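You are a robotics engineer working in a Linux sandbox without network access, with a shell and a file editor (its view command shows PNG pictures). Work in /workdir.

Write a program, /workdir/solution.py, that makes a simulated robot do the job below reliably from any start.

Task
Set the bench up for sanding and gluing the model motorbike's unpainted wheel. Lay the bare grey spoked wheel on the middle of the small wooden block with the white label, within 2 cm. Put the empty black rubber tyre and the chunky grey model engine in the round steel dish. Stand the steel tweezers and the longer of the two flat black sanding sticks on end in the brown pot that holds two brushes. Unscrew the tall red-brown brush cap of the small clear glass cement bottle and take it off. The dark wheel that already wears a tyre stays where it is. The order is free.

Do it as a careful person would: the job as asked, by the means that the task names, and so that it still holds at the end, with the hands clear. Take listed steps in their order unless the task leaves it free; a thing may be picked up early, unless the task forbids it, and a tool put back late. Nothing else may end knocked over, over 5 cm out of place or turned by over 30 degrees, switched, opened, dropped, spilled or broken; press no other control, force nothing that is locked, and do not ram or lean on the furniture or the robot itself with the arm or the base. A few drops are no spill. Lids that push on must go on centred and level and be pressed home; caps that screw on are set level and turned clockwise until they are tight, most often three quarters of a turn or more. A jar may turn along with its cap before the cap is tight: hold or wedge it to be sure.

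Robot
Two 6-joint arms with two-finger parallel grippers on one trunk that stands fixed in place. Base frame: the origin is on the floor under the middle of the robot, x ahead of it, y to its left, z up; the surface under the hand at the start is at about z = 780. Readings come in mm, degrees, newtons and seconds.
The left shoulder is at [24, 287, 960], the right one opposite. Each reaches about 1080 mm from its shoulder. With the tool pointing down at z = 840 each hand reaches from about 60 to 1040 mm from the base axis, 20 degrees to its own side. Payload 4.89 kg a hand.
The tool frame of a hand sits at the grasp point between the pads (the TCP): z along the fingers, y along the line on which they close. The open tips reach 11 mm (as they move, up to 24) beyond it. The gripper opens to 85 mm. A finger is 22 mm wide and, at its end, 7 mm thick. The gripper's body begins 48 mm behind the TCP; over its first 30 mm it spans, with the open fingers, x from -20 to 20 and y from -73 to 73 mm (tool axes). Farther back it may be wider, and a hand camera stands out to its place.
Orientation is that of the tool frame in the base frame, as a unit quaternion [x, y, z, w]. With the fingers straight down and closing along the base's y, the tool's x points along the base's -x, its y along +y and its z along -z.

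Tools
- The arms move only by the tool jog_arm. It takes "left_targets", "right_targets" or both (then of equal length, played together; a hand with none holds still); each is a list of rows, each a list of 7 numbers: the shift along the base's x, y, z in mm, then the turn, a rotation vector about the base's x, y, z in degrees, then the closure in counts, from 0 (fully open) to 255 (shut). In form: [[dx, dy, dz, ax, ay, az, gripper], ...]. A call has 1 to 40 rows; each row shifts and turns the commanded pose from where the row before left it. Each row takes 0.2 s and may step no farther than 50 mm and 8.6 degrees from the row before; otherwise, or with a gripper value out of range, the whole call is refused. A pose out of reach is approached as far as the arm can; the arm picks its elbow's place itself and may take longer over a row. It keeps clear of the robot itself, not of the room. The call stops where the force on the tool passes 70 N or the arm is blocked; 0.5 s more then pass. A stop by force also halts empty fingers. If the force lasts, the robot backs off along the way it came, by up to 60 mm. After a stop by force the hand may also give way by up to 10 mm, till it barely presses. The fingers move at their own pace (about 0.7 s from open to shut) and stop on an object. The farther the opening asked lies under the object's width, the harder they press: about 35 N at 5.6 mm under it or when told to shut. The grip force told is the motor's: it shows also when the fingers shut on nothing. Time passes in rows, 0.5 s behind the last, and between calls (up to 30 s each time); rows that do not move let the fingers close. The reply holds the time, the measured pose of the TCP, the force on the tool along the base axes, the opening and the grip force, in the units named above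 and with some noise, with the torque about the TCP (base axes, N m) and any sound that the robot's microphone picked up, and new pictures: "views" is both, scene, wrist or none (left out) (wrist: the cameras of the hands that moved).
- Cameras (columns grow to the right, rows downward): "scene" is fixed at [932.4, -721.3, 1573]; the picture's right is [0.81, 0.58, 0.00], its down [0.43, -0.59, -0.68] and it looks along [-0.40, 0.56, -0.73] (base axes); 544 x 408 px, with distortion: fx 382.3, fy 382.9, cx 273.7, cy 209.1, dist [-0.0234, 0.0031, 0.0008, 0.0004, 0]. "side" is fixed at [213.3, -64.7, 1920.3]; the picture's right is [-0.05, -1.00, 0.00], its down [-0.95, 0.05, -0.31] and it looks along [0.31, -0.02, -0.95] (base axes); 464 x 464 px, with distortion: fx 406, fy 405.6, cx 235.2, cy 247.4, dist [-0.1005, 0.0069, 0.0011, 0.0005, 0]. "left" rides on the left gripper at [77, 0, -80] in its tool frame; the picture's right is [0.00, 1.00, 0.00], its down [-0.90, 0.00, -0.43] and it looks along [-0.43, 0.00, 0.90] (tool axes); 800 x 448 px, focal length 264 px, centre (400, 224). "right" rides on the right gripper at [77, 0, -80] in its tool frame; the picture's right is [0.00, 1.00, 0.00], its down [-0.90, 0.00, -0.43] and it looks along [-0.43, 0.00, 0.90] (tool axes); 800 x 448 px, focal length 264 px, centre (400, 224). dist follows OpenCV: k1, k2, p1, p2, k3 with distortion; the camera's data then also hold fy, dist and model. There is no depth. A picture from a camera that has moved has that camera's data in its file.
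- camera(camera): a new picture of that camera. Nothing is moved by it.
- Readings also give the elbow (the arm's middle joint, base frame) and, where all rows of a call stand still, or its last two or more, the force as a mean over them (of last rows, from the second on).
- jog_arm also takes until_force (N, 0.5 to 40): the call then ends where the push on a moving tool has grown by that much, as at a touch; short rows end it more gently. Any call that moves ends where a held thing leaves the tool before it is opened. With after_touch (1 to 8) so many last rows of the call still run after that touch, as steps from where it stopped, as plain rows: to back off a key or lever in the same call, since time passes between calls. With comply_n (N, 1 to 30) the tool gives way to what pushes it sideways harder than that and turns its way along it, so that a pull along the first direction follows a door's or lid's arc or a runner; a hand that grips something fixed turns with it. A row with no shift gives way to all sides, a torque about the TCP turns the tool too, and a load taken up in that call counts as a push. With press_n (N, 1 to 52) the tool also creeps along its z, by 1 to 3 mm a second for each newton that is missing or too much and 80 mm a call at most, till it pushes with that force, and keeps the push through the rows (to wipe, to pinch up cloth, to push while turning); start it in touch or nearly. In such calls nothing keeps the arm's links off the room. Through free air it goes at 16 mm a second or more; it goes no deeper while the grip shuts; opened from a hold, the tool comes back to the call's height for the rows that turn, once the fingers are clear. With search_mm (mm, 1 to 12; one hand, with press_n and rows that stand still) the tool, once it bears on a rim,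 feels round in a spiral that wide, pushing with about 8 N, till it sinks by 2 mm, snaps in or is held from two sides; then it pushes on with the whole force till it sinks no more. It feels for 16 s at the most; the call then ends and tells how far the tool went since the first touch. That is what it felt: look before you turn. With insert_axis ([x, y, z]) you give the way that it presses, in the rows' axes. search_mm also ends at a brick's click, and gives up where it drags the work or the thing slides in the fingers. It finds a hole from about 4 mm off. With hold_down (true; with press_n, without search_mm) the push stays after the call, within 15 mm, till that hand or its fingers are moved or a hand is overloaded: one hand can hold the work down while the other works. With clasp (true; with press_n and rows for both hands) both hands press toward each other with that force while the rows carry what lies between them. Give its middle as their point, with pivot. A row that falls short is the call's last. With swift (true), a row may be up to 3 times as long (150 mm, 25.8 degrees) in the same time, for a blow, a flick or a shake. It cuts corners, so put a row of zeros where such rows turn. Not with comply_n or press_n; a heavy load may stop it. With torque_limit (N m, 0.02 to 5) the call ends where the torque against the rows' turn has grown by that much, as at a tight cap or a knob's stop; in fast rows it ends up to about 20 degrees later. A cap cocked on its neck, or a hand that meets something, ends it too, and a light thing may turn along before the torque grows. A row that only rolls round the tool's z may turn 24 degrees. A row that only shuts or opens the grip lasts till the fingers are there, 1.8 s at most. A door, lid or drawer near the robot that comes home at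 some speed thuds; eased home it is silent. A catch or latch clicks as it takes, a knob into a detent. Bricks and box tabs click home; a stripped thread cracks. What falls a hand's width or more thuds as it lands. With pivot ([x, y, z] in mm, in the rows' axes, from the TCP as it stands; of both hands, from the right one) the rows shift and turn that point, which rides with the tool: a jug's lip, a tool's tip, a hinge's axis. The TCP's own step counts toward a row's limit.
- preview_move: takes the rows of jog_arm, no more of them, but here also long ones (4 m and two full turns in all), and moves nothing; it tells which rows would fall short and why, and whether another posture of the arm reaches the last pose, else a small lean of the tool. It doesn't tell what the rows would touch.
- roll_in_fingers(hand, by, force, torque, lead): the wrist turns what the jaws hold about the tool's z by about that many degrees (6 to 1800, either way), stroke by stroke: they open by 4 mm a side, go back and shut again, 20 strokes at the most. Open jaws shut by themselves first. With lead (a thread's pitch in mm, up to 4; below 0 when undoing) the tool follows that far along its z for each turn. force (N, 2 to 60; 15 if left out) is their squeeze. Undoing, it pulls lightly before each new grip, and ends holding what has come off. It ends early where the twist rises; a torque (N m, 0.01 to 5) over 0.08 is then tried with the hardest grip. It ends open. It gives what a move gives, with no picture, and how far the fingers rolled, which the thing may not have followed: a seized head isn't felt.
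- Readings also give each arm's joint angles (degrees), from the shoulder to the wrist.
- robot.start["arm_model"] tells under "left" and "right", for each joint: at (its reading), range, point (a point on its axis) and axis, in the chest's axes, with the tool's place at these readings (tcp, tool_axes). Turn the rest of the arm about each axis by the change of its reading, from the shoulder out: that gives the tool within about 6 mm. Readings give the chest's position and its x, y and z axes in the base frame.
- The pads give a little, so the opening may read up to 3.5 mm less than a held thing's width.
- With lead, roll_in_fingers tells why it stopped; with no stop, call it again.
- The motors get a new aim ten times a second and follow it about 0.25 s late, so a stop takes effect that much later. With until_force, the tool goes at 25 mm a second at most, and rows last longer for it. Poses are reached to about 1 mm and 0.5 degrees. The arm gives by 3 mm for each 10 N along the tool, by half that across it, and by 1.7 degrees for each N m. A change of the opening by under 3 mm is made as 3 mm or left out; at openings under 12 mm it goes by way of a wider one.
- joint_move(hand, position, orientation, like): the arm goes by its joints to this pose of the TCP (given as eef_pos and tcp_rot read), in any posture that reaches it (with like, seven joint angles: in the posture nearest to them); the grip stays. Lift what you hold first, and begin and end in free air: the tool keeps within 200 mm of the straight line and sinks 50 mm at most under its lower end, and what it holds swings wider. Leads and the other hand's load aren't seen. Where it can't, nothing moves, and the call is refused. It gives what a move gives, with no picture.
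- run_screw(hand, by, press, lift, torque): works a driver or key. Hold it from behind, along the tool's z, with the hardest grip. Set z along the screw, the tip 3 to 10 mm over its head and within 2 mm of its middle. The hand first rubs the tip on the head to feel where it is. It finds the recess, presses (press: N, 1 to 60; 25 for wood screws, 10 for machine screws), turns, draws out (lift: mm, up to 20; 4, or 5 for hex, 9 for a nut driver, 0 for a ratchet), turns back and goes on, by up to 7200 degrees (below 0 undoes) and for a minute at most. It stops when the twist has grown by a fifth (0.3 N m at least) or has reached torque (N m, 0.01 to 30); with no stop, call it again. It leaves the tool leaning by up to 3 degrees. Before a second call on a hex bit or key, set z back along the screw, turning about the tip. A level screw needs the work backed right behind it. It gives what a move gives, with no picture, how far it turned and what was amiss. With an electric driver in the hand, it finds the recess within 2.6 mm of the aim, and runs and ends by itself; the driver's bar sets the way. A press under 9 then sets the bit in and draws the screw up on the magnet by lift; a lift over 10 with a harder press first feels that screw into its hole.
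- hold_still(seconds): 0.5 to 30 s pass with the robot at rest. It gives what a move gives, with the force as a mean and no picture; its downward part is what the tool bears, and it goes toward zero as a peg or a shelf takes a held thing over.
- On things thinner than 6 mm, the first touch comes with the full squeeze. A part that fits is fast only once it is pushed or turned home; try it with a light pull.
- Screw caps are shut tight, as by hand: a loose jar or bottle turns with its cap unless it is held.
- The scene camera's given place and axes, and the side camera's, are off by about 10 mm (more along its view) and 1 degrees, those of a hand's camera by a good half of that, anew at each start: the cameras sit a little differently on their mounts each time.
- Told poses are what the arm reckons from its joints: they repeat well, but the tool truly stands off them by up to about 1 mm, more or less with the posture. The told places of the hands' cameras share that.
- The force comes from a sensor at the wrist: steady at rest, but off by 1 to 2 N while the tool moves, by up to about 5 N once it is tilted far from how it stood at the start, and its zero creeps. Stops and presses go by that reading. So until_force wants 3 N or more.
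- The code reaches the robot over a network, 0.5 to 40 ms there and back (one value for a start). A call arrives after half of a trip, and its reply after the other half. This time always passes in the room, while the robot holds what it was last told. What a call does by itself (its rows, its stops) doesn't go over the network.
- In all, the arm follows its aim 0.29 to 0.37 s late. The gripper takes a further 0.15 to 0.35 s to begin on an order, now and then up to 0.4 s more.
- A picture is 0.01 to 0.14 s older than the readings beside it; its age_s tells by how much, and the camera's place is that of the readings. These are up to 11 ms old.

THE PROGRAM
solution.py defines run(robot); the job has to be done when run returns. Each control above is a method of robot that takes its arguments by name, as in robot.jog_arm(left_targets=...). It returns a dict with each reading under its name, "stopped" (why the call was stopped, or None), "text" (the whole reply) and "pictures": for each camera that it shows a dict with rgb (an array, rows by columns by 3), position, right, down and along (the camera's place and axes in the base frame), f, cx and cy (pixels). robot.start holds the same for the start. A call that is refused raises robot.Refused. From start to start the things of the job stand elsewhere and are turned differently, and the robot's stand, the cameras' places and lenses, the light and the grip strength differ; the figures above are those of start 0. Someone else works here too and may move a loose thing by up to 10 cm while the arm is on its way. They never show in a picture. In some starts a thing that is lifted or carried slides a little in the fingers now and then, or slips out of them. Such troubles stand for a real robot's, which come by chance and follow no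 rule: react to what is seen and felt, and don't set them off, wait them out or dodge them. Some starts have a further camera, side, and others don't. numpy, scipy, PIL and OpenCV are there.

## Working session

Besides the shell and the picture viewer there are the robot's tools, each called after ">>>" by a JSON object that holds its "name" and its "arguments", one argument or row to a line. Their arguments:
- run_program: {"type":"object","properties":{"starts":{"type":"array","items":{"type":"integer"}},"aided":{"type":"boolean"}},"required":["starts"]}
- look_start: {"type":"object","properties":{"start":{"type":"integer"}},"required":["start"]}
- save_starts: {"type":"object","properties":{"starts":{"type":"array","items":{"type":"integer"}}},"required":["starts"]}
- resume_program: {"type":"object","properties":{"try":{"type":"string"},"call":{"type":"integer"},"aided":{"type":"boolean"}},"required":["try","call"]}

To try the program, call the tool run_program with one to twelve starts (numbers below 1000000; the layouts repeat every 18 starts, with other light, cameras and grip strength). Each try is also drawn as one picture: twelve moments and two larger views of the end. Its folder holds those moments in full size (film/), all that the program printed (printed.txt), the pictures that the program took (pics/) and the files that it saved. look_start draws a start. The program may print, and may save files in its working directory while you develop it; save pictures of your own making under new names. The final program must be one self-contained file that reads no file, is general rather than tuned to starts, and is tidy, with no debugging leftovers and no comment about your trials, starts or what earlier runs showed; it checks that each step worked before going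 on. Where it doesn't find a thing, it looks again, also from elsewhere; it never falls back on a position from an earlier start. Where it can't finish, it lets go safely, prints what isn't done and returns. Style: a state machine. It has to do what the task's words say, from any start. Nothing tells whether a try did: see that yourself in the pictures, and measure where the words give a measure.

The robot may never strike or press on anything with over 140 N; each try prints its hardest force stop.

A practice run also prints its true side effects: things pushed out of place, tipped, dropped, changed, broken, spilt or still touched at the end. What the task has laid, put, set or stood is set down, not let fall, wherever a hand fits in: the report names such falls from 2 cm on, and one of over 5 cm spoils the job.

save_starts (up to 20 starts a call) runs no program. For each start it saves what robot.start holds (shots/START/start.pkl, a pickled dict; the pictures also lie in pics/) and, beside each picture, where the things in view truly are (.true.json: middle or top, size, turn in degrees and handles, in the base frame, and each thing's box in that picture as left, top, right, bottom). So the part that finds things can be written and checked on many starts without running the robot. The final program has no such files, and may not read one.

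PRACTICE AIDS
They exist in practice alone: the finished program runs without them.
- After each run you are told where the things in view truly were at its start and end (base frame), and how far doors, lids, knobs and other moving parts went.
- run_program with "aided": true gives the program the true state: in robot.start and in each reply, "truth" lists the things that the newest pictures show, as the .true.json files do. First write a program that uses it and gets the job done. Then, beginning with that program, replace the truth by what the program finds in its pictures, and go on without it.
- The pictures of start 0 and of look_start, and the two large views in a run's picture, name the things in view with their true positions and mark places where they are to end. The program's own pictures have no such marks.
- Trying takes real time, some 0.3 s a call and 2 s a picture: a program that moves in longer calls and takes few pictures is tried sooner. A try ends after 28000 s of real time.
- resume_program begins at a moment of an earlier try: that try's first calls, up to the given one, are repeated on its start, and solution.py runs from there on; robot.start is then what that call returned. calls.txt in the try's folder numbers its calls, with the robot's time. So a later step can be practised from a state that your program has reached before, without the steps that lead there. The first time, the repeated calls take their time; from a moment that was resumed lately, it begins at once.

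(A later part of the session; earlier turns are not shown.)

```bash
cd /workdir && cat src/55_cap.py src/60_job.py dev/wrap.py build.sh
```

```text
# ---------------------------------------------------------------------------- the bottle and its cap

BOTTLE_WIDTH, CAP_WIDTH = 41.0, 27.5
CAP_GRIP = np.array([0, 0, tip_reach(CAP_WIDTH) - 4])       # where the cap is held, in the tool frame
STROKE = 60.0           # how far the cap is turned with one grip
PITCH = 2.7             # how far it rises in a full turn


def holding_pose(bottle, yaw):
    """The hand that holds the bottle comes in nearly level, and takes it low down."""
    return pose_with(bottle.point(0, 0, 16.5), [0, 0, tip_reach(BOTTLE_WIDTH) - 7], yaw, -60)


def turning_pose(bottle, yaw, up=0.0):
    """The hand that turns the cap leans the other way, and swings about the bottle's axis."""
    return pose_with(bottle.point(0, 0, 51 + up), CAP_GRIP, yaw, 35)


def choose_hands(rig, bottle, failed):
    """The best way for two hands to meet at the bottle, as (holder, its yaw, turner, its yaw in mid stroke); or None."""
    best, best_merit = None, -np.inf
    for holder, direction in itertools.product((rig.left, rig.right), range(0, 360, 5)):
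        turner = rig.other(holder)
        for yaw in holder.yaws(direction, bottle.at):
            hold = holding_pose(bottle, yaw)
            merit = ease(rig, holder, [hold, drawn_back(hold, 30), drawn_back(hold, 60)], 62, (1, 1.5)).min()
            merit -= 15 * sum(abs(wrap(yaw - other)) < 15 for other in failed)
            for off in range(-80, 81, 10) if merit > best_merit else []:
                for middle in turner.yaws(direction + off, bottle.at):
                    poses = [turning_pose(bottle, middle + swing, up) for swing in (-STROKE / 2, 0, STROKE / 2) for up in (0, 55)]
                    alone = ease(rig, turner, poses, 38, (1, 0)).min()
                    together = rig.gaps(turner, poses, 38, hold, BOTTLE_WIDTH)[0].min()
                    total = min(merit, alone + 2, 1.5 * together + 12) - abs(off) / 100
                    if together > -4 and total > best_merit:
                        best, best_merit = (holder, yaw, turner, middle), total
    return best


def choose_cap_rest(rig, arm, bottle, refused):
    """A pose that lays the cap on its side on a bare, level patch near the bottle."""
    span = np.hypot(*np.mgrid[-7:8, -7:8]) * BENCH_GRID.cell
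    highest = ndimage.maximum_filter(rig.relief.height, footprint=span <= 33)[::2, ::2].ravel()
    places = BENCH_GRID.points()[::2, ::2].reshape(-1, 2)
    away = np.linalg.norm(places - bottle.at[:2], axis=-1)
    costs = np.where(away > 75, away / 20 + 2.5 * np.maximum(highest - MAT - 2, 0), np.inf)
    options = [(pose_with([*places[k], MAT + 13.5] + 15 * heading(yaw), CAP_GRIP, yaw, -55), costs[k])
               for k in np.argsort(costs)[:60] for direction in range(0, 360, 20) for yaw in arm.yaws(direction, places[k])]
    poses, costs = (np.array(column) for column in zip(*options))
    merits = np.minimum(ease(rig, arm, poses, 38, (1, 1)), ease(rig, arm, raised(poses, 60), 38, (0, 0)) + 5)
    merits -= costs + np.abs(poses[:, 3] - arm.pose[3]) / 40
    for pose in refused:
        merits -= 5 * (np.linalg.norm(poses[:, :2] - pose[:2], axis=1) < 30)
    if not np.isfinite(merits.max()):
        raise Setback("there is no place for the cap")
    best = [poses[k] for k in np.argsort(-merits)[:12] if np.isfinite(merits[k])]
    return next((pose for pose in best if len(next(rig.routes(arm, arm.pose, raised(pose, 18)), [])) == 3), best[0])


# ---------------------------------------------------------------------------- the job

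ATTEMPTS = 10           # setbacks after which a part of the job is given up


class Machine:
    """A state machine. Each state is a method that does one step, checks it, and returns the next state or None.

    It begins at start. A setback leads to recover, and too many of them to give_up."""

    def __init__(self, bench):
        self.bench, self.rig = bench, bench.rig
        self.done, self.setback, self.setbacks = False, None, 0

    def run(self):
        state = self.start
        while state and self.setbacks <= ATTEMPTS + 2:
            try:
                state = state()
            except (Setback, self.rig.robot.Refused) as setback:
                print(f"{state.__name__}: {setback}")
                self.setback, self.setbacks = setback, self.setbacks + 1
                state = self.recover if self.setbacks <= ATTEMPTS else self.give_up
        return self.done

    def search(self):
        """Looks over the whole bench again, from other places than before, for a thing that was not to be seen."""
        self.setbacks += 2
        self.bench.survey([self.setback.shape], 5.0 * self.setbacks)
        return self.start


class Transfer(Machine):
    """Takes one thing to its goal."""

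    def __init__(self, bench, cargo):
        super().__init__(bench)
        self.cargo, self.grasp, self.seat, self.side = cargo, None, None, 0.0
        self.failed, self.refused = [], []      # grasps and seats that have been tried
        self.taken = [side for other, side in bench.placed.items() if other.goal is cargo.goal]

    @property
    def arm(self):
        return self.grasp.arm

    def holding(self):
        return self.grasp is not None and self.rig.holding(self.arm, self.cargo.width, self.cargo.leeway)

    def check_hold(self):
        if not self.holding():
            raise Setback(f"the {self.cargo.shape.name} has left the fingers")

    def start(self):
        bench, cargo = self.bench, self.cargo
        if cargo in bench.placed:
            return self.check_place
        goal, spot = bench.locate(cargo.goal), bench.locate(cargo.shape)
        bench.shape_relief(cargo.shape)
        self.grasp = choose_grasp(self.rig, cargo, spot, goal, self.taken, self.failed)
        bench.shape_relief()
        if self.grasp is None:
            bench.suspect(cargo.shape, spot.at)
            raise Setback(f"no hand can take the {cargo.shape.name} to the {cargo.goal.name}")
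        return self.approach

    def approach(self):
        rig, arm = self.rig, self.arm
        rig.park(rig.other(arm))
        rig.grip(arm, self.cargo.gape)
        hover = rig.above(arm, self.grasp.pose, 20)
        self.bench.confirm(arm, self.cargo.shape, hover)
        rig.travel(arm, hover)
        return self.take

    def take(self):
        """Feels for the ground beside the thing, grips it at the right height above that, and lifts it."""
        rig, cargo, grasp, arm = self.rig, self.cargo, self.grasp, self.arm
        self.bench.suspect(cargo.shape, grasp.spot.at)
        swing = (tip_reach(cargo.width) - tip_reach(cargo.gape)) * np.cos(np.radians(grasp.pose[4]))
        ground = raised(grasp.pose, -cargo.tips - swing)
        rig.feel(arm, raised(ground, -10))
        rise = arm.pose[2] - ground[2] + 1
        if grasp.spot.at[2] > MAT + 4:
            rise = max(rise, 0)
        elif grasp.spot.at[2] + rise > MAT + 3.5 + len(self.failed):
            raise Setback(f"a finger came down on something beside the {cargo.shape.name}")
        if abs(rise) > 8:
            raise Setback(f"the fingers did not come down beside the {cargo.shape.name}")
        grasp.pose, grasp.spot = raised(grasp.pose, rise), Spot(grasp.spot.at + [0, 0, rise], grasp.spot.turn)
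        rig.move(arm, [grasp.pose], 4)
        cargo.seize(rig, arm)
        if not rig.gripping(arm, cargo.width, cargo.leeway):
            raise Setback(f"the fingers did not shut on the {cargo.shape.name}")
        self.bench.remove(cargo.shape)
        arm.load = cargo.balls(grasp)
        rig.move(arm, [raised(grasp.pose, 15)], 8)
        return self.carry

    def plan_seat(self, goal):
        """Chooses how to set the thing down, and returns the pose from which it is lowered."""
        self.seat = choose_seat(self.rig, self.cargo, self.grasp, goal, self.taken, self.refused)
        if self.seat is None:
            raise NoWay(f"the {self.cargo.goal.name} is out of reach")
        return self.rig.above(self.arm, self.seat.pose, 20)

    def carry(self):
        self.check_hold()
        hover = self.plan_seat(self.bench.locate(self.cargo.goal))
        self.bench.confirm(self.arm, self.cargo.goal, hover)
        self.rig.travel(self.arm, hover)
        return self.line_up

    def line_up(self):
        """Makes up for any swing of the thing in the fingers."""
        cargo, grasp = self.cargo, self.grasp
        for _ in range(3):
            self.check_hold()
            droop = cargo.droop(self.rig, grasp)
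            if abs(droop - grasp.droop) < 2:
                break
            grasp.droop = droop
            self.arm.load = cargo.balls(grasp)
            self.rig.travel(self.arm, self.plan_seat(self.bench.spots[cargo.goal]))
        return self.set_down

    def set_down(self):
        cargo, late = self.cargo, 9.0
        left = self.rig.feel(self.arm, raised(self.seat.pose, -late), 3.5)
        self.check_hold()
        if left is None or left > late + cargo.early:
            self.bench.suspect(cargo.goal, self.bench.spots[cargo.goal].at)
            raise Setback(f"the {cargo.shape.name} did not come to rest in its place")
        self.bench.placed[cargo] = bearing(self.seat.offset)
        self.bench.shape_relief()
        self.rig.let_go(self.arm, cargo.release)
        return self.check_place

    def check_place(self):
        self.bench.revisit(self.cargo.goal)
        self.done = self.bench.has_arrived(self.cargo)
        if not self.done:
            raise Setback(f"the {self.cargo.shape.name} is not in its place")

    def put_back(self):
        """Sets the held thing down where it came from, or else where the hand is."""
        with suppress(NoWay):
            self.rig.travel(self.arm, self.rig.above(self.arm, self.grasp.pose, 20))
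        self.note_loss()
        self.rig.put_down(self.arm)

    def note_loss(self):
        """Notes that the thing is to be looked for under the hand."""
        pose = self.arm.pose
        self.bench.suspect(self.cargo.shape, pose[:3] + tool_axes(pose) @ self.grasp.in_tool(0, 0, 0))

    def recover(self):
        rig, bench, cargo = self.rig, self.bench, self.cargo
        moved, lost = isinstance(self.setback, Moved), isinstance(self.setback, Lost)
        if self.holding():
            rig.rise(self.arm)
            self.refused += [self.seat] if self.seat and not moved else []
            if self.seat and not lost and (moved or len(self.refused) % 4):
                return self.carry
            self.put_back()
        elif self.grasp:
            if len(self.arm.load):
                self.note_loss()
                self.arm.load = NO_LOAD
                if bench.leads[cargo.shape][0].distance(bench.spots[cargo.goal].at) < 45:
                    bench.placed[cargo] = bearing(self.seat.offset) if self.seat else 0.0
            rig.grip(self.arm, max(cargo.gape, self.arm.opening))
            rig.rise(self.arm)
        self.failed += [self.grasp] if self.grasp and not moved else []
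        self.grasp = self.seat = None
        return self.search if lost else self.start

    def give_up(self):
        if self.holding():
            self.put_back()
        for arm in (self.rig.left, self.rig.right):
            arm.load = NO_LOAD
            self.rig.grip(arm, max(self.cargo.gape, arm.opening))
            self.rig.rise(arm)


class Uncapping(Machine):
    """One hand holds the bottle while the other unscrews the cap, lifts it off and lays it down."""

    def __init__(self, bench):
        super().__init__(bench)
        self.bottle, self.holder, self.turner = None, self.rig.left, self.rig.right
        self.yaw = self.middle = 0.0            # the holder's yaw, and the turner's in mid stroke
        self.turned, self.lifted = 0.0, False
        self.failed, self.refused = [], []      # yaws of the holder and rests for the cap that have been tried

    def cap_pose(self, swing, up=0.0):
        return turning_pose(self.bottle, self.middle + swing, up)

    def start(self):
        if self.lifted:
            return self.check_cap
        self.bottle = self.bench.locate(BOTTLE)
        return self.hold_bottle

    def hold_bottle(self):
        rig, bench = self.rig, self.bench
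        bench.shape_relief(BOTTLE)
        hands = choose_hands(rig, self.bottle, self.failed)
        bench.shape_relief()
        if hands is None:
            bench.suspect(BOTTLE, self.bottle.at)
            raise Setback("the hands can't meet at the bottle")
        self.holder, self.yaw, self.turner, self.middle = hands
        rig.park(self.turner)
        rig.grip(self.holder, BOTTLE_WIDTH + 21)
        hold = holding_pose(self.bottle, self.yaw)
        bench.confirm(self.holder, BOTTLE, rig.above(self.holder, drawn_back(hold, 55)))
        bench.suspect(BOTTLE, self.bottle.at)
        rig.travel(self.holder, drawn_back(hold, 55))
        if rig.feel(self.holder, hold, 5) is not None:
            raise Setback("the fingers met something on their way to the bottle")
        if abs(rig.grip(self.holder, BOTTLE_WIDTH - 12) - BOTTLE_WIDTH) > 3:
            raise Setback("the fingers did not shut on the bottle")
        return self.reach_cap

    def reach_cap(self):
        rig, turner, first = self.rig, self.turner, self.cap_pose(-STROKE / 2)
        rig.grip(turner, CAP_WIDTH + 14)
        rig.travel(turner, rig.above(turner, first, 45))
        if rig.feel(turner, first, 5) is not None:
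            raise Setback("the fingers met something on their way to the cap")
        self.turned = 0.0
        return self.turn_cap

    def turn_cap(self):
        if abs(self.rig.grip(self.turner, CAP_WIDTH - 12) - CAP_WIDTH) > 3.5:
            raise Setback("the fingers did not shut on the cap")
        self.rig.move(self.turner, [self.cap_pose(swing - STROKE / 2, swing / 360 * PITCH) for swing in np.linspace(0, STROKE, 10)[1:]])
        self.turned += STROKE
        return self.lift_cap if self.turned > 400 else self.swing_back

    def swing_back(self):
        if self.turned > 900:
            raise Setback("the cap does not come loose")
        self.rig.grip(self.turner, CAP_WIDTH + 9)
        self.rig.move(self.turner, [self.cap_pose(STROKE / 2 - swing) for swing in np.linspace(0, STROKE, 10)[1:]])
        return self.turn_cap

    def pull_on_bottle(self):
        self.rig.reply = self.rig.robot.hold_still(seconds=0.5)
        return self.rig.reading(self.holder, "wrist_force")[2]

    def lift_cap(self):
        """Lifts the cap a little at first: if it is still on its thread, the hand on the bottle feels that."""
        rig, turner = self.rig, self.turner
        down, before = turner.pose, self.pull_on_bottle()
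        rig.move(turner, [raised(down, 6)], 2)
        self.lifted = self.pull_on_bottle() - before < 2
        if not self.lifted or rig.feel(turner, raised(down, 54), 6) is not None:
            rig.move(turner, [down], 2)
            return self.swing_back
        under = tool_axes(turner.pose).T @ [0, 0, -1.0]
        turner.load = np.array([[*(CAP_GRIP + depth * under), radius] for depth, radius in ((0, 14), (15, 14), (38, 5))])
        return self.release_bottle

    def at_bottle(self, arm):
        return self.bottle is not None and self.bottle.distance(arm.pose) < 50 and arm.pose[2] < self.bottle.at[2] + 110

    def release_bottle(self):
        if self.at_bottle(self.holder):
            self.rig.let_go(self.holder, 19, 55)
        self.rig.park(self.holder)
        return self.lay_cap if self.rig.holding(self.turner, CAP_WIDTH, 3.5) else self.check_cap

    def lay_cap(self):
        rig, turner = self.rig, self.turner
        rest = choose_cap_rest(rig, turner, self.bottle, self.refused)
        self.refused.append(rest)
        rig.travel(turner, raised(rest, 18))
        left = rig.feel(turner, raised(rest, -10), 3.5)
        if left is None or left > 20:
            raise Setback("the cap did not come to rest")
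        rig.grip(turner, CAP_WIDTH + 10)
        turner.load = NO_LOAD
        rig.move(turner, [raised(turner.pose, 40)], 10)
        return self.check_cap

    def check_cap(self):
        self.turner.load = NO_LOAD
        if not self.bench.inspect(self.bottle.point(0, 0, BOTTLE.height)):
            raise Setback("the bottle is out of sight")
        cap = fit(self.bench.scan.views, BOTTLE, self.bottle, self.bottle.at[2] + np.array([-3, 12]))
        self.done = self.lifted = cap.score < BOTTLE.least - 0.1
        if not self.done:
            raise Setback("the cap is still on the bottle")

    def withdraw(self):
        """Takes the empty hands off the cap and the bottle."""
        self.turner.load = NO_LOAD
        if self.at_bottle(self.turner):
            self.rig.grip(self.turner, CAP_WIDTH + 14)
            self.rig.move(self.turner, [raised(self.turner.pose, 45)], 10)
        if self.at_bottle(self.holder):
            self.rig.let_go(self.holder, 19, 55)
        for arm in (self.turner, self.holder):
            self.rig.rise(arm)

    def recover(self):
        if self.rig.holding(self.turner, CAP_WIDTH, 3.5):
            self.rig.rise(self.turner)
            return self.release_bottle
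        self.withdraw()
        self.failed += [] if self.lifted or isinstance(self.setback, Moved) else [self.yaw]
        return self.search if isinstance(self.setback, Lost) else self.start

    def give_up(self):
        if self.rig.holding(self.turner, CAP_WIDTH, 3.5):
            if self.at_bottle(self.holder):
                self.rig.let_go(self.holder, 19, 55)
            self.rig.put_down(self.turner)
        self.withdraw()


class Job(Machine):
    """Surveys the bench, does the parts of the job one by one, and looks them over again."""

    def __init__(self, robot):
        super().__init__(Bench(Rig(robot)))
        self.waiting = [Wheel(), Engine(), Tyre(), Tweezers(), Stick()]
        self.arrived, self.cap_off = dict.fromkeys(self.waiting, False), False

    def start(self):
        self.bench.survey(SHAPES)
        return self.move_next

    def move_next(self):
        if not self.waiting:
            return self.uncap
        cargo = self.waiting.pop(0)
        self.arrived[cargo] = Transfer(self.bench, cargo).run()
        return self.move_next

    def uncap(self):
        self.cap_off = Uncapping(self.bench).run()
        return self.review

    def review(self):
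        """Sees that nothing has left its place in the meantime, and takes back to it what has."""
        for goal in LEDGES:
            cargoes = [cargo for cargo in self.bench.placed if cargo.goal is goal]
            if cargoes:
                self.bench.revisit(goal)
            for cargo in [cargo for cargo in cargoes if not self.bench.has_arrived(cargo)]:
                self.arrived[cargo] = Transfer(self.bench, cargo).run()
        return self.finish

    def finish(self):
        for arm in (self.rig.left, self.rig.right):
            self.rig.park(arm)

    def recover(self):
        for arm in (self.rig.left, self.rig.right):
            self.rig.rise(arm)
        return self.start if self.waiting else self.finish

    def give_up(self):
        return None

    def report(self):
        undone = [f"the {cargo.shape.name} is not at the {cargo.goal.name}" for cargo, arrived in self.arrived.items() if not arrived]
        undone += [] if self.cap_off else ["the cap is not off the bottle"]
        return "Not done: " + "; ".join(undone) if undone else "The job is done."


def run(robot):
    job = Job(robot)
    job.run()
    print(job.report())


# ======== development logging ========
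import pickle, time, traceback
NAMES={'wheel':'grey spoked wheel','tyre':'black rubber tyre','engine':'grey model engine','tweezers':'steel tweezers','sanding stick':'broad sanding stick','cement bottle':'glass cement bottle','wooden block':'wooden display base','steel dish':'steel parts dish','brush pot':'brush pot'}
np.set_printoptions(suppress=True, precision=1, linewidth=200)
import builtins
LOG = open('log.txt', 'w'); CALLS = open('replies.txt', 'w')
def print(*a, **k):
    line = ' '.join(str(x) for x in a); LOG.write(line + '\n'); LOG.flush()
    if not line.startswith((' ', '[')) or line.startswith('      !'): builtins.print(line[:200])
class Proxy:
    def __init__(s, robot):
        s.r, s.start, s.Refused, s.T, s.n, s.t, s.views, s.tag = robot, robot.start, robot.Refused, {}, 0, 0, [], ''
        s.note(robot.start); s.armed = False
    def note(s, rep):
        s.t = rep.get('t', s.t)
        for t in rep.get('truth') or []:
            p = t.get('centre') or t.get('top')
            if p is None: continue
            o = s.T.get(t['name'])
            if o is not None:
                q = o.get('centre') or o.get('top')
                if np.linalg.norm(np.subtract(p, q)) > 3 and t['name'] not in ('tweezer leg', 'dish'): print(f"      ~{s.n} {t['name']} {np.array(q)} -> {np.array(p)} yaw {o.get('yaw')}->{t.get('yaw')}")
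            s.T[t['name']] = t
    def __getattr__(s, name):
        def call(**k):
            drop = name == 'jog_arm' and s.armed and s.tag.split(':')[0] in ('carry', 'lay_cap') and s.holder() + '_targets' in k and len(k[s.holder() + '_targets']) > 6
            if drop:
                key = s.holder() + '_targets'; rows = [list(r) for r in k[key]]; at = int(RNG.integers(2, len(rows) - 1)); rows = rows[:at + 1]
                for r in rows[max(at - 1, 0):]: r[6] = max(r[6] - 55, 0)
                k = {key: rows}; s.armed = False; print(f"      DROP at row {at}")
            rep = getattr(s.r, name)(**k); s.n += 1; s.note(rep)
            if drop: rep['stopped'] = 'the held thing left the tool (injected)'
            CALLS.write(f"== {s.n} {name} {s.tag}\n{rep.get('text', '')}\n")
            if rep.get('stopped') and 'as was asked' not in rep['stopped']: print(f"      ! call {s.n}: {rep['stopped']}")
            extra = [l for l in rep.get('text', '').split('\n') if 'sound' in l.lower() or 'thud' in l.lower()]
            if extra: print(f"      ! call {s.n}: {extra}")
            return rep
        return call
    def err(s, shape, spot):
        t = s.T.get(NAMES[shape.name]) if shape.name != 'steel dish' else s.T.get('dish')
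        if t is None: return ''
        c = np.array((t.get('centre') or t.get('top'))[:2]); yaw = t.get('yaw', 0)
        if shape is ENGINE: c = c + 7.2 * heading(yaw)[:2] + 1.3 * heading(yaw + 90)[:2]
        if shape is TWEEZERS: c = c - 2 * heading(yaw + 90)[:2]
        return f"err {spot.at[:2] - c} turn {wrap(spot.turn - yaw) if shape.turnable else 0:.0f}"
def patch(cls, name, after):
    if not hasattr(cls, name): return
    old = getattr(cls, name)
    def new(self, *a, **k):
        out = old(self, *a, **k); after(self, out, *a); return out
    setattr(cls, name, new)
def run(robot):
    P = Proxy(robot); t0 = time.time()
    def keep(rig, v, arm):
        d = {k: x for k, x in vars(v).items() if k not in ('tone', 'ink', 'edges', 'grain', 'free', 'rgb')}
        P.views.append(dict(view=d, rgb=v.rgb, call=P.n, tag=P.tag, pose=arm.pose.copy(), load=arm.load.copy(), opening=float(rig.reading(arm, 'opening')), truth=dict(P.T))); v.log = d
    patch(Rig, 'look', keep)
    patch(View, 'remount', lambda v, *a: hasattr(v, 'log') and v.log.update(eye=v.eye, axes=v.axes))
    patch(Rig, 'feel', lambda rig, out, arm, *a: print(f"      feel {out if out is None else round(out, 1)} at {arm.pose}"))
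    for c in (Cargo, Tyre): patch(c, 'seize', lambda c, out, rig, arm: print(f"      squeeze {rig.reading(arm, 'opening')} {rig.reading(arm, 'grip_force')}"))
    patch(Bench, 'note', lambda b, out, shape, c, *a: print(f"      look {shape.name} at {c[:2]}: " + ' '.join(f"{l.at[:2].round()}{l.score:.2f}{'c' if l.close else ''}" for l in b.leads[shape])))
    patch(Bench, 'locate', lambda b, out, shape, *a: print(f"      located {shape.name} {out.at} {out.turn:.0f} s {out.score:.2f} {P.err(shape, out)}"))
    patch(Stick, 'droop', lambda c, out, *a: print(f"      droop {out}"))
    def show_found(cls):
        patch(cls, 'in_place', lambda c, out, found, goal, views: print(f"      in_place {c.shape.name} {out} " + f"{(found.at - goal.at).round()}{found.score:.2f}"))
    show_found(Wheel); show_found(Cargo); show_found(Tyre)
    patch(Transfer, 'plan_seat', lambda j, out, *a: print(f"      seat {j.seat.pose} off {j.seat.offset} m {j.seat.merit:.1f}"))
    patch(Uncapping, 'hold_bottle', lambda j, out: print(f"      holder {j.holder.name} {j.yaw:.0f} turner {j.middle:.0f}"))
    patch(Uncapping, 'pull_on_bottle', lambda j, out: print(f"      pull {out}"))
    patch(Bench, 'survey', lambda b, out, shapes, *a: print(f"      lamp {b.rig.lamp} true {P.T.get('lamp head', {}).get('centre')} mounts {b.rig.mounts}\n" + '\n'.join(f"      {s.name}: " + ' '.join(f"{l.at[:2].round()}{l.score:.2f}" for l in b.leads[s]) + ' ' + (P.err(s, b.leads[s][0]) if b.leads[s] else '') for s in shapes)))
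    patch(Transfer, 'start', lambda j, out: j.grasp and print(f"      grasp {j.arm.name} {j.grasp.pose}"))
    def trace(cls, name):
        old = getattr(cls, name)
        def new(self):
            P.tag = ('survey' if name == 'search' or (cls is Job and name == 'start') else name) + ':' + (self.cargo.shape.name if cls is Transfer else 'cap' if cls is Uncapping else '')
            print(f"[{P.n} t{P.t:.0f} r{time.time() - t0:.0f}] {P.tag}", flush=True); return old(self)
        new.__name__ = name; setattr(cls, name, new)
    for cls in (Job, Transfer, Uncapping):
        for name in STATES:
            if hasattr(cls, name): trace(cls, name)
    try:
        job = Job(P); P.holder = lambda: 'left' if len(job.rig.left.load) else 'right'
        drops, moves = dict(DROPS), dict(MOVES)
        def arm_drop(name):
            P.armed = drops.get(name, 0) > 0; drops[name] = drops.get(name, 0) - 1
        patch(Transfer, 'take', lambda j, out: arm_drop(j.cargo.shape.name))
        patch(Uncapping, 'release_bottle', lambda j, out: arm_drop('cap'))
        old_locate = Bench.locate
        def locate(b, shape):
            spot = old_locate(b, shape); due = moves.get(shape.name, 0) > 0 and (shape not in LEDGES or P.tag.startswith('carry'))
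            if due:
                moves[shape.name] -= 1; shift = RNG.uniform(25, 100) * heading(RNG.uniform(0, 360)); spot.at = spot.at + shift; b.shape_relief(); print(f"      MOVE {shape.name} {shift}")
            return spot
        Bench.locate = locate
        if ONLY:
            job.waiting = [c for c in job.waiting if c.shape.name in ONLY]
            if 'cap' not in ONLY: job.uncap = job.finish
        job.run(); print(job.report())
    except Exception: traceback.print_exc(); print(traceback.format_exc())
    CALLS.flush()
    pickle.dump(P.views, open('log.pkl', 'wb'))
    import resource; print(f"end calls {P.n} t {P.t:.0f} real {time.time() - t0:.0f} rss {resource.getrusage(0).ru_maxrss // 1024}")
ONLY = ['tweezers', 'sanding stick', 'cap']
DROPS = {'tweezers': 1, 'sanding stick': 1, 'cap': 1}
MOVES = {'cement bottle': 1}
RNG = np.random.default_rng()
STATES = 'start search approach take carry line_up set_down check_place hold_bottle reach_cap turn_cap lift_cap release_bottle lay_cap recover finish review give_up put_back check_cap'.split()
#!/bin/bash
cd /workdir; if [ "$1" = dev ]; then cat src/*.py dev/wrap.py > solution.py; else cat src/*.py > solution.py; fi; python3 -m py_compile solution.py && wc -l solution.py
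```

```bash
cd /workdir && cat tools/logs.py tools/data.py tools/sub.py tools/brief.sh dev/t_find.py dev/t_droop.py dev/v_tag.py; ls runs; nproc; free -g
```

```text
import sys; sys.path.insert(0,'/workdir/tools')
from data import *
def views(run,pred=lambda d:True,full=True):
    L=[d for d in pickle.load(open(f'/workdir/runs/{run}/log.pkl','rb')) if pred(d)]
    for d in L:
        v=View.__new__(View); v.__dict__.update(d['view']); v.rgb=d.pop('rgb').astype(np.float32); d['v']=v
        if full: v.mask_robot(13); v.tone=tones(v.rgb); v.ink=ink(v.rgb); v.grain=grain(v.tone); v.edges=edge_field(v.tone)
    return L
def tile(ims,cols):
    h=max(i.shape[0] for i in ims); w=max(i.shape[1] for i in ims); rows=-(-len(ims)//cols); o=np.zeros((rows*h,cols*w,3),np.float32)
    for k,i in enumerate(ims): o[k//cols*h:k//cols*h+i.shape[0],k%cols*w:k%cols*w+i.shape[1]]=i if i.ndim==3 else i[...,None]
    return o
def dot(im,u,c=(255,0,0),r=2):
    for p in np.reshape(u,(-1,2)): cv2.circle(im,(int(round(p[0])),int(round(p[1]))),r,c,-1)
import sys,pickle,glob,os,time; sys.path.insert(0,'/workdir/tools')
from truth import *
def source(*parts):
    return ''.join(open(f).read() for f in sorted(glob.glob('/workdir/src/*.py')) if not parts or os.path.basename(f)[:2] in parts)
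exec(source())
def load(run):
    d=pickle.load(open(f'/workdir/runs/{run}/views.pkl','rb')); out={}
    for k,vs in d['views'].items():
        out[k]=[]
        for s in vs:
            v=View.__new__(View); v.__dict__.update(s); v.rgb=v.rgb.astype(np.float32); out[k].append(v)
    return out,d['mounts']
def show(name,im,gamma=0.75):
    im=np.clip(im,0,255).astype(np.float32)
    cv2.imwrite(f'/workdir/view/{name}.png',(255*(im[...,::-1]/255.)**gamma).astype(np.uint8) if im.ndim==3 else im.astype(np.uint8))
def loadc(run,keys=None):
    f=f'/workdir/runs/{run}/cal.pkl'; V,M=load(run)
    if not os.path.exists(f):
        for h in M:
            sv=[v for v in V['survey'] if v.hand==h]
            for v in sv: v.remount(np.zeros(6))
            M[h]=adjust(sv,np.zeros(6),(1,6))
        pickle.dump((M,[(v.eye,v.axes) for v in V['survey']]),open(f,'wb'))
    M,P=pickle.load(open(f,'rb'))
    for k,vs in V.items():
        for v in vs: v.remount(M[v.hand])
    for v,(e,a) in zip(V['survey'],P): v.eye,v.axes=e,a
    V={k:vs for k,vs in V.items() if keys is None or k in keys}
    for k,vs in V.items():
        for v in vs: v.mask_robot(13); v.tone=tones(v.rgb); v.ink=ink(v.rgb); v.grain=grain(v.tone); v.edges=edge_field(v.tone)
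    return V,M

RUNS=['004_start1','004_start3','004_start13']+[f'011_start{s}' for s in (0,2,4,5,7,16)]
def truthof(run):
    T=truth(int(run.split('start')[1])%18); T['steel parts dish']=dict(centre=T['dish']['top']); return T
_C={}
def get(run):
    if run not in _C: _C[run]=(loadc(run)[0],truthof(run))
    return _C[run]
def rect(v,c,yaw,z,half,cell,img=None):
    a=np.arange(-half[0],half[0]+1e-6,cell); b=np.arange(-half[1],half[1]+1e-6,cell)
    P=np.array([*c[:2],z])+a[None,:,None]*heading(yaw)-b[:,None,None]*heading(yaw+90)
    u=v.project(P).astype(np.float32)
    return cv2.remap(v.rgb if img is None else img,u[...,0],u[...,1],cv2.INTER_CUBIC), cv2.remap(v.free,u[...,0],u[...,1],cv2.INTER_LINEAR)

NAMES={'wheel':'grey spoked wheel','tyre':'black rubber tyre','engine':'grey model engine','tweezers':'steel tweezers','sanding stick':'broad sanding stick','cement bottle':'glass cement bottle','wooden block':'wooden display base','steel dish':'steel parts dish','brush pot':'brush pot'}
SHAPES=[WHEEL,TYRE,ENGINE,TWEEZERS,STICK,BOTTLE,BLOCK,DISH,POT]
def true_at(T,shape):
    t=T[NAMES[shape.name]]; c=np.array(t['centre'][:2])
    if shape is ENGINE: c=c+7.2*heading(t['yaw'])[:2]+1.3*heading(t['yaw']+90)[:2]
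    if shape is TWEEZERS: c=c-2*heading(t['yaw']+90)[:2]
    return c,t.get('yaw',0)

def cm(h,lo=776,hi=830): return cv2.applyColorMap(np.clip((np.nan_to_num(h)-lo)/(hi-lo)*255,0,255).astype(np.uint8),cv2.COLORMAP_TURBO)[...,::-1].astype(np.float32)*~np.isnan(h)[...,None]
def sub(p,*pairs):
    s=open(p).read()
    for a,b in pairs:
        assert s.count(a)==1,(p,a,s.count(a))
        s=s.replace(a,b)
    open(p,'w').write(s)
#!/bin/bash
for r in "$@"; do echo "=== $r"; grep -v "look \|turn_cap\|line_up\|approach\|check_place\|set_down\|located\|carry:[a-z ]*$" runs/$r/log.txt | grep -v "~.*\(wheel\|tyre\|engine\|tweezers\|stick\)" | cut -c1-170; done
import sys,os; os.environ['OMP_NUM_THREADS']=os.environ['OPENBLAS_NUM_THREADS']='1'; sys.path.insert(0,'tools')
from data import *
import multiprocessing as mp
cv2.setNumThreads(1)
mode=sys.argv[1]; only=[a for a in sys.argv[2:] if a!='-v']
shapes=[sh for sh in SHAPES if not only or any(o in sh.name for o in only)]
def one(run):
    V,M=loadc(run,['survey'] if mode=='survey' else [NAMES[s.name] for s in shapes]); T=truthof(run); t0=time.time(); out={}
    if mode=='survey': sc=Scan(V['survey'],Grid(130,-600,480,600,2.0))
    for sh in shapes:
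        c,yaw=true_at(T,sh); n=NAMES[sh.name]
        if mode=='close':
            if n not in V: continue
            sc=Scan(V[n],Grid.around(c,143.5,1.5))
        foot=780 if sh in (BLOCK,DISH,POT) else 782
        C=sc.search(sh,foot,100); F=sc.find(sh,foot,4,4); rank=([np.linalg.norm(f.at[:2]-c)<14 for f in C]+[True]).index(True); G=fit(sc.views,sh,Spot(np.array([*c,783]),yaw),(778,786))
        ok=[np.linalg.norm(f.at[:2]-c)<14 for f in F]
        tr=max([f for f,o in zip(F,ok) if o],key=lambda f:f.score,default=None); fa=max([f for f,o in zip(F,ok) if not o],key=lambda f:f.score,default=Spot(np.zeros(3),0))
        b=np.array(T['glass cement bottle']['centre'][:2]); d=lambda f:(f.at[:2]-c)@np.array([heading(yaw)[:2],heading(yaw+90)[:2]]).T
        out[sh.name]=([tr.score,fa.score,np.linalg.norm(tr.at[:2]-c),tr.at[2],rank] if tr else [np.nan,fa.score]+[np.nan]*3,
          f"{run[9:]:>2} "+(f"rank {rank} {tr.score:.2f} d {d(tr).round(1)} z {tr.at[2]:.1f} a {wrap(tr.turn-yaw) if sh.turnable else 0:.1f}" if tr else f'MISSED {rank}')+f" G {G.score:.2f} {d(G).round(1)}"+f" | {fa.score:.2f} {(fa.at[:2]-b).round()}",
          showing(sc.views,sh,tr.pose)[0][0] if tr else None)
    return out,time.time()-t0
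with mp.Pool(2) as p: res=p.map(one,RUNS,1)
print('time',np.mean([r[1] for r in res]).round(1))
for sh in shapes:
    rs=[r[0][sh.name] for r in res if sh.name in r[0]]; v=np.array([r[0] for r in rs])
    print(f"{sh.name:14} true {np.nanmin(v[:,0]):.2f}..{np.nanmax(v[:,0]):.2f} false {v[:,1].max():.2f} gap {np.nanmin(v[:,0]-v[:,1]):.2f} err {np.nanmean(v[:,2]):.1f}/{np.nanmax(v[:,2]):.1f} z {np.nanmean(v[:,3]):.1f} rank {np.nanmax(v[:,4])} missed {np.isnan(v[:,0]).sum()}")
    if '-v' in sys.argv:
        print('\n'.join(r[1] for r in rs)); m=np.array([r[2] for r in rs if r[2] is not None]); np.set_printoptions(linewidth=200); print(' mean',m.mean(0).round(2)); print(' min ',m.min(0).round(2))
import sys; sys.path.insert(0,'/workdir/tools')
from logs import *
import re
c=Stick(); ims=[]
for run in sys.argv[1:]:
    log=open(f'runs/{run}/log.txt').read()
    for d in views(run,lambda d:d['tag']=='line_up:sanding stick'):
        view,pose=d['v'],d['pose']
        # tilt of the last grasp before this call
        pre=log[:log.index(f"[{d['call']-1} t")] if f"[{d['call']-1} t" in log else log
        tilt=float(re.findall(r'grasp \w+ \[(.*?)\]',pre)[-1].split()[-1])
        spot=Spot(np.array([700,0,783.]),0.0); contact,height=pad_point(c.width,tilt,c.depth)
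        gs=[Grasp(None,pose_with(spot.point(e*(c.length/2-c.inset),0,c.tips+height),contact,0,tilt),spot,contact) for e in (-1,1)]
        grasp=[g for g in gs if c.foot(g)[2]>g.contact[2]][0]
        t=np.array(d['truth']['broad sanding stick']['centre']); tt=tool_axes(pose).T@(t-pose[:3])
        nom=grasp.in_tool(0,0,2); ang=lambda p: np.degrees(np.arctan2(*(p-contact)[::2]))
        def pixels(points): return view.project(pose[:3] + points @ tool_axes(pose).T)
        shares = np.arange(0.3, 1.6, 0.005)
        axis = grasp.contact + (c.foot(grasp) - grasp.contact) * shares[:, None]
        shifts = np.array([near + (far - near) * shares for near in np.arange(-3, 3.1, 0.5) for far in near + np.arange(-5, 5.1, 0.5)])
        support = 0
        for side in (-c.width / 2, c.width / 2):
            lines = pixels(axis + (side + shifts)[..., None] * [0, 1, 0])
            support = support + np.cumsum(edge_along(view, lines[:, :-1], lines[:, 1:]) - 0.35, 1).max(0)
        angles = np.arange(-12, 25, 0.5)
        feet = pixels(np.array([c.foot(replace(grasp, droop=a)) for a in angles]))
        scores = np.interp(-feet[:, 1], -pixels(axis)[1:, 1], support) - 0.1 * np.abs(angles)
        print(run,d['call'],tilt,f"true {ang(nom)-ang(tt):.1f} len {np.linalg.norm(tt-contact)-np.linalg.norm(nom-contact):.1f} est {angles[np.argmax(scores)]} s {scores.max():.0f}", scores[::6].round())
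        im=view.rgb.copy(); dot(im,feet[::8],r=1); dot(im,feet[np.argmax(scores)],(0,255,0),1); ims.append(im[:300,300:500])
show('a',tile(ims,8))
import sys; sys.path.insert(0,'tools')
from logs import *
run,lo,hi=sys.argv[1],int(sys.argv[2]),int(sys.argv[3]); k=float(sys.argv[4]) if len(sys.argv)>4 else .5; ims=[]
for d in views(run,lambda d:lo<=d['call']<=hi,False):
    im=cv2.resize(d['v'].rgb,None,fx=k,fy=k,interpolation=cv2.INTER_AREA); cv2.putText(im,f"{d['call']} {d['tag']}",(2,12),0,.45,(255,0,0),1); ims.append(im)
show('a',tile(ims,int(1600//(800*k))),0.7)
002_start0
003_start3
004_start1
004_start13
004_start3
005_start0
006_start0
007_start3
008_start3
009_start1
009_start3
010_start3
011_start0
011_start16
011_start2
011_start4
011_start5
011_start7
012_start0
013_start0
014_start0
015_start0
016_start1
016_start6
017_start100
017_start101
017_start102
017_start103
017_start104
017_start105
017_start106
017_start107
018_start103
018_start106
018_start107
019_start101
019_start103
019_start106
019_start107
020_start101
020_start103
020_start106
021_start101
021_start103
021_start106
022_start101
022_start103
022_start106
023_start103
023_start108
023_start109
024_start110
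024_start111
024_start112
025_start113
025_start114
025_start115
026_start116
026_start117
026_start118
027_start118
027_start119
027_start120
2
               total        used        free      shared  buff/cache   available
Mem:               3           0           2           0           0           3
Swap:              0           0           0
```

```bash
cd /workdir && cat runs/027_start118/log.txt | cut -c1-220 | head -120
```

```text
[0 t0 r0] survey:
      lamp [ 733.2  465.6 1166. ] true [740.0, 468.0, 1173.0] mounts {'left': array([ 0.3, -0.1, -0.3,  0.4, -0.6,  2.5]), 'right': array([  0.6,  -0.8,   0.1,  -2.5,   2.5, -10.3])}
      wheel: [779.  27.]0.61 [838. 303.]0.32 [607. -57.]0.27 [841. -38.]0.26 err [-1.4  1.6] turn 0
      tyre: [785. 173.]0.84 [833. 294.]0.38 [723. 260.]0.27 [960.  -6.]0.24 err [-1.   0.6] turn 0
      engine: [ 902. -207.]0.46 [609. -56.]0.41 [ 834. -452.]0.32 [954.  56.]0.25 err [ 293.1 -153.1] turn 110
      tweezers: [558. -60.]0.53 [549. -37.]0.45 [ 760. -190.]0.41 [390. 219.]0.41 err [ 0.1 -0.7] turn -1
      sanding stick: [ 800. -251.]0.45 [ 802. -270.]0.29 [856. 261.]0.25 [ 242. -398.]0.25 err [-1.6 -0.9] turn -1
      cement bottle: [ 828. -138.]0.54 [ 805. -415.]0.52 [ 425. -287.]0.22 [ 997. -218.]0.17 err [-1.  0.] turn 0
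      wooden block: [334. 228.]0.80 [344. 127.]0.30 [917.   9.]0.27 [904. -13.]0.22 err [-0.6  1. ] turn -1
      steel dish: [ 358. -102.]0.68 [ 971. -306.]0.18 [907. -22.]0.16 [919. -77.]0.15 err [-0.4 -0.4] turn 0
      brush pot: [ 433. -264.]0.49 [ 932. -280.]0.13 [ 210. -471.]0.10 [ 569. -313.]0.09 err [-0.5  0. ] turn -4
[67 t91 r175] start:tweezers
      look brush pot at [ 432.5 -264. ]: [ 932. -280.]0.13 [ 210. -471.]0.10 [ 569. -313.]0.09 [ 433. -264.]0.56c
      located brush pot [ 432.8 -264.3  779.6] 164 s 0.56 err [-0.2 -0.3] turn -3
      look tweezers at [558. -60.]: [ 760. -190.]0.41 [390. 219.]0.41 [558. -59.]0.53c [549. -38.]0.47c
      located tweezers [557.6 -59.5 778. ] 111 s 0.53 err [-0.3 -0.2] turn -1
      grasp left [ 572.8 -100.3  805.3  -69.5  -30. ]
[91 t133 r229] approach:tweezers
[99 t148 r247] take:tweezers
      feel 14.7 at [ 573.5 -100.7  809.3  -69.6  -30.1]
      squeeze 3.2 39.0
      ~105 steel tweezers [555. -60. 785.] -> [555. -60. 799.] yaw 109.0->109.0
[105 t156 r273] carry:tweezers
      located brush pot [ 432.8 -264.3  779.6] 164 s 0.56 err [-0.2 -0.3] turn -3
      seat [ 434.2 -211.   882.5  -81.5   64.4] off [ 6.2 21.1  9. ] m 7.5
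      DROP at row 5
      ~107 steel tweezers [555. -60. 799.] -> [555. -94. 787.] yaw 109.0->105.0
      ! call 107: the held thing left the tool (injected)
      ! call 107: ['heard: thud']
carry: the left hand was stopped: the held thing left the tool (injected)
[107 t158 r280] recover:tweezers
[109 t160 r282] start:tweezers
      located brush pot [ 432.8 -264.3  779.6] 164 s 0.56 err [-0.2 -0.3] turn -3
      look tweezers at [ 531.2 -111. ]: [ 661. -111.]0.50 [531.  19.]0.50 [ 401. -111.]0.50 [ 531. -241.]0.50
      look tweezers at [ 661.2 -111. ]: [531.  19.]0.50 [ 401. -111.]0.50 [ 531. -241.]0.50
      look tweezers at [531.2  19. ]: [ 401. -111.]0.50 [ 531. -241.]0.50
      look tweezers at [ 401.2 -111. ]: [ 531. -241.]0.50 [545. -92.]0.46 [544. -66.]0.41
      look tweezers at [ 531.2 -241. ]: [545. -92.]0.46 [544. -66.]0.41
      look tweezers at [544.6 -92.5]: 
start: the tweezers is not to be seen
[181 t217 r404] recover:tweezers
[181 t217 r404] survey:tweezers
      lamp [ 733.2  465.6 1166. ] true [740.0, 468.0, 1173.0] mounts {'left': array([ 0.3, -0.1, -0.3,  0.4, -0.6,  2.5]), 'right': array([  0.6,  -0.8,   0.1,  -2.5,   2.5, -10.3])}
      tweezers: [1028. -357.]0.52 [1035. -363.]0.50 [697. 284.]0.46 [342. 155.]0.43 [ 760. -190.]0.42 [390. 219.]0.39 [282. 211.]0.36 [392. 221.]0.33 err [ 471.5 -264. ] turn -63
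[237 t293 r557] start:tweezers
      located brush pot [ 432.8 -264.3  779.6] 164 s 0.56 err [-0.2 -0.3] turn -3
      look tweezers at [1028.4 -357.5]: [697. 284.]0.46 [342. 155.]0.43 [ 760. -190.]0.42 [390. 219.]0.39 [282. 211.]0.36 [392. 221.]0.33 [1048. -361.]0.50c [1045. -362.]0.50c [1130. -317.]0.42
      look tweezers at [697. 284.]: [1048. -361.]0.50c [342. 155.]0.43 [1130. -317.]0.42 [ 760. -190.]0.42 [390. 219.]0.39 [282. 211.]0.36 [392. 221.]0.33
      located tweezers [1047.8 -361.3  779.9] 39 s 0.50 err [ 490.9 -267.8] turn -66
      grasp right [1015.6 -387.4  807.3 -141.   -20. ]
[263 t342 r634] approach:tweezers
[271 t357 r656] take:tweezers
      feel 11.2 at [1012.6 -384.8  807.  -140.6  -20.1]
      squeeze 4.8 39.0
      ~277 turntable plate [ 931. -451.  815.] -> [ 929. -454.  821.] yaw None->None
      ~277 display turntable [ 911. -450.  795.] -> [ 910. -452.  800.] yaw -91.0->-91.0
      ~277 display turntable cord [1123. -324.  798.] -> [1122. -324.  805.] yaw None->None
      ~277 turntable switch [ 834. -449.  805.] -> [ 833. -451.  808.] yaw None->None
[277 t366 r687] carry:tweezers
      located brush pot [ 432.8 -264.3  779.6] 164 s 0.56 err [-0.2 -0.3] turn -3
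      seat [ 448.2 -212.1  880.3 -106.5   74.4] off [ 6.2 21.1  9. ] m 2.0
      ~279 turntable plate [ 929. -454.  821.] -> [ 885. -386.  815.] yaw None->None
      ~279 display turntable [ 910. -452.  800.] -> [ 865. -384.  795.] yaw -91.0->-97.0
      ~279 turntable switch [ 833. -451.  808.] -> [ 789. -375.  805.] yaw None->None
      ! call 279: stopped in row 10 (right hand): the force on the tool passed its limit at 104 N (the readings are from after the stop); the commanded pose is now the measured one
carry: the right hand was stopped: stopped in row 10 (right hand): the force on the tool passed its limit at 104 N (the readings are from after the stop); the commanded pose is now the measured one
[279 t369 r701] recover:tweezers
[281 t372 r706] start:tweezers
      located brush pot [ 432.8 -264.3  779.6] 164 s 0.56 err [-0.2 -0.3] turn -3
      ~289 display turntable cord [1122. -324.  805.] -> [1102. -303.  799.] yaw None->None
      look tweezers at [ 914.9 -333.5]: [1045. -334.]0.50 [ 915. -204.]0.50 [ 785. -334.]0.50 [ 915. -464.]0.50 [1011. -322.]0.47 [1014. -321.]0.46 [ 817. -253.]0.41
      look tweezers at [1044.9 -333.5]: [ 915. -204.]0.50 [ 785. -334.]0.50 [ 915. -464.]0.50 [ 817. -253.]0.41 [1154. -293.]0.56 [1002. -328.]0.49c [1003. -329.]0.44c
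      look tweezers at [1153.7 -292.7]: [ 915. -204.]0.50 [ 785. -334.]0.50 [ 915. -464.]0.50 [ 817. -253.]0.41 [1110. -301.]0.49c [1107. -302.]0.49c [1151. -293.]0.47c [1076. -300.]0.42
      look tweezers at [ 914.9 -203.5]: [ 785. -334.]0.50 [ 915. -464.]0.50 [1076. -300.]0.42 [ 817. -253.]0.41 [1011. -319.]0.42
      look tweezers at [ 784.9 -333.5]: [ 915. -464.]0.50 [1076. -300.]0.42 [1011. -319.]0.42 [ 770. -225.]0.55 [ 753. -187.]0.41
      look tweezers at [ 770.  -225.3]: [ 915. -464.]0.50 [1076. -300.]0.42 [1011. -319.]0.42 [ 773. -224.]0.46c [ 772. -224.]0.44c
      look tweezers at [ 914.9 -463.5]: [1076. -300.]0.42 [1011. -319.]0.42 [1026. -318.]0.50
      look tweezers at [1026.4 -318.2]: [1108. -300.]0.47 [1105. -301.]0.42 [1014. -323.]0.41c
      look tweezers at [1108.3 -299.7]: [1047. -309.]0.52 [1156. -293.]0.50c [1110. -300.]0.48c [1044. -311.]0.46 [1149. -295.]0.42c
      look tweezers at [1047.2 -308.7]: [1156. -293.]0.50c [1152. -292.]0.49 [ 997. -331.]0.49c [1147. -293.]0.46 [1003. -325.]0.44c
start: the tweezers is not to be seen
[402 t487 r988] recover:tweezers
[402 t487 r988] survey:tweezers
      lamp [ 733.2  465.6 1166. ] true [740.0, 468.0, 1173.0] mounts {'left': array([ 0.3, -0.1, -0.3,  0.4, -0.6,  2.5]), 'right': array([  0.6,  -0.8,   0.1,  -2.5,   2.5, -10.3])}
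      tweezers: [1010. -322.]0.47 [1002. -317.]0.45 [390. 219.]0.44 [341. 156.]0.44 [ 758. -190.]0.42 [930. 389.]0.40 [282. 211.]0.38 err [ 453.3 -228.3] turn -82
[460 t567 r1177] start:tweezers
      located brush pot [ 432.8 -264.3  779.6] 164 s 0.56 err [-0.2 -0.3] turn -3
      look tweezers at [1010.2 -321.7]: [390. 219.]0.44 [341. 156.]0.44 [ 758. -190.]0.42 [930. 389.]0.40 [282. 211.]0.38 [1115. -298.]0.40
      look tweezers at [390.1 218.6]: [ 758. -190.]0.42 [1115. -298.]0.40 [930. 389.]0.40 [282. 211.]0.38
      look tweezers at [ 758. -190.]: [1115. -298.]0.40 [930. 389.]0.40 [282. 211.]0.38
      look tweezers at [1115.3 -297.5]: [930. 389.]0.40 [282. 211.]0.38 [1155. -293.]0.53c [1032. -315.]0.49 [1049. -308.]0.49 [1157. -292.]0.46c
      look tweezers at [1032.4 -315.3]: [1155. -293.]0.53c [930. 389.]0.40 [282. 211.]0.38 [1150. -293.]0.56 [1027. -322.]0.41c [1105. -302.]0.41
      look tweezers at [1149.7 -293.5]: [1155. -293.]0.53c [930. 389.]0.40 [282. 211.]0.38 [1156. -292.]0.49c [1112. -301.]0.47c [1074. -303.]0.44 [1075. -301.]0.42
      located tweezers [1154.6 -292.9  778.4] -165 s 0.53 err [ 597.6 -199.4] turn 90
start: no hand can take the tweezers to the brush pot
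[536 t664 r1386] recover:tweezers
[536 t664 r1386] start:tweezers
      located brush pot [ 432.8 -264.3  779.6] 164 s 0.56 err [-0.2 -0.3] turn -3
      look tweezers at [1154.6 -292.9]: [1285. -293.]0.50 [1155. -163.]0.50 [1025. -293.]0.50 [1155. -423.]0.50 [930. 389.]0.40 [282. 211.]0.38 [1109. -301.]0.51c [1156. -293.]0.50c [1151. -294.]0.43c [1075. -301.]0.43
      look tweezers at [1024.6 -292.9]: [1155. -423.]0.50 [1109. -301.]0.51c [1156. -293.]0.50c [930. 389.]0.40 [282. 211.]0.38 [1035. -315.]0.43c [1151. -293.]0.41 [1105. -301.]0.40
      look tweezers at [1154.6 -422.9]: [1109. -301.]0.51c [1156. -293.]0.50c [1151. -293.]0.41 [1105. -301.]0.40 [930. 389.]0.40 [282. 211.]0.38 [1160. -292.]0.55 [1107. -304.]0.50 [1108. -307.]0.46 [1107. -299.]0.44
      look tweezers at [1160.2 -292.2]: [1109. -301.]0.51c [1156. -293.]0.50c [930. 389.]0.40 [282. 211.]0.38 [1110. -301.]0.52c [1157. -292.]0.52c [1110. -301.]0.49c [1107. -302.]0.48c [1082. -299.]0.44
      located tweezers [1109.7 -300.7  782. ] -1 s 0.52 err [ 552.8 -207.3] turn -106
      grasp right [1066.2 -299.7  809.3   -1.4   30. ]
[584 t708 r1476] approach:tweezers
approach: the tweezers is no longer where it was
[588 t718 r1489] recover:tweezers
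[590 t720 r1492] start:tweezers
      located brush pot [ 432.8 -264.3  779.6] 164 s 0.56 err [-0.2 -0.3] turn -3
      look tweezers at [1109.7 -300.7]: [1240. -301.]0.50 [1110. -171.]0.50 [ 980. -301.]0.50 [1110. -431.]0.50 [930. 389.]0.40 [282. 211.]0.38 [1049. -308.]0.51 [1156. -292.]0.50c [1108. -300.]0.50c [1043. -312.]0.45 [1
      look tweezers at [1048.5 -308.1]: [1240. -301.]0.50 [1110. -171.]0.50 [1110. -431.]0.50 [1156. -292.]0.50c [930. 389.]0.40 [282. 211.]0.38 [1155. -292.]0.49 [1154. -293.]0.43 [1103. -302.]0.41c [ 906. -224.]0.40
      look tweezers at [1109.7 -170.7]: [1110. -431.]0.50 [1155. -292.]0.49 [1156. -292.]0.50c [1154. -293.]0.43 [ 906. -224.]0.40 [930. 389.]0.40 [282. 211.]0.38 [1144. -292.]0.45
      look tweezers at [1109.7 -430.7]: [1155. -292.]0.49 [1144. -292.]0.45 [1156. -292.]0.50c [1154. -293.]0.43 [ 906. -224.]0.40 [930. 389.]0.40 [282. 211.]0.38 [1154. -294.]0.53 [1003. -328.]0.50 [1153. -296.]0.48 [10
      look tweezers at [1154.2 -294.3]: [1003. -328.]0.50 [1003. -332.]0.47 [1036. -317.]0.47 [1026. -321.]0.46 [1156. -292.]0.50c [ 906. -224.]0.40 [930. 389.]0.40 [282. 211.]0.38 [1156. -292.]0.52c [1121. -299.]0.47c [
      look tweezers at [1002.7 -327.7]: [1156. -292.]0.52c [1156. -292.]0.50c [ 906. -224.]0.40 [930. 389.]0.40 [282. 211.]0.38 [ 998. -330.]0.46c [1043. -313.]0.40c
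      located tweezers [1156.4 -292.1  778. ] -165 s 0.52 err [ 599.5 -198.7] turn 90
start: no hand can take the tweezers to the brush pot
[662 t783 r1646] give_up:tweezers
[666 t790 r1655] start:sanding stick
      located brush pot [ 432.8 -264.3  779.6] 164 s 0.56 err [-0.2 -0.3] turn -3
```

```bash
cd /workdir && python3 dev/v_tag.py 027_start118 110 122 1.0
```

```text
(no output)
```

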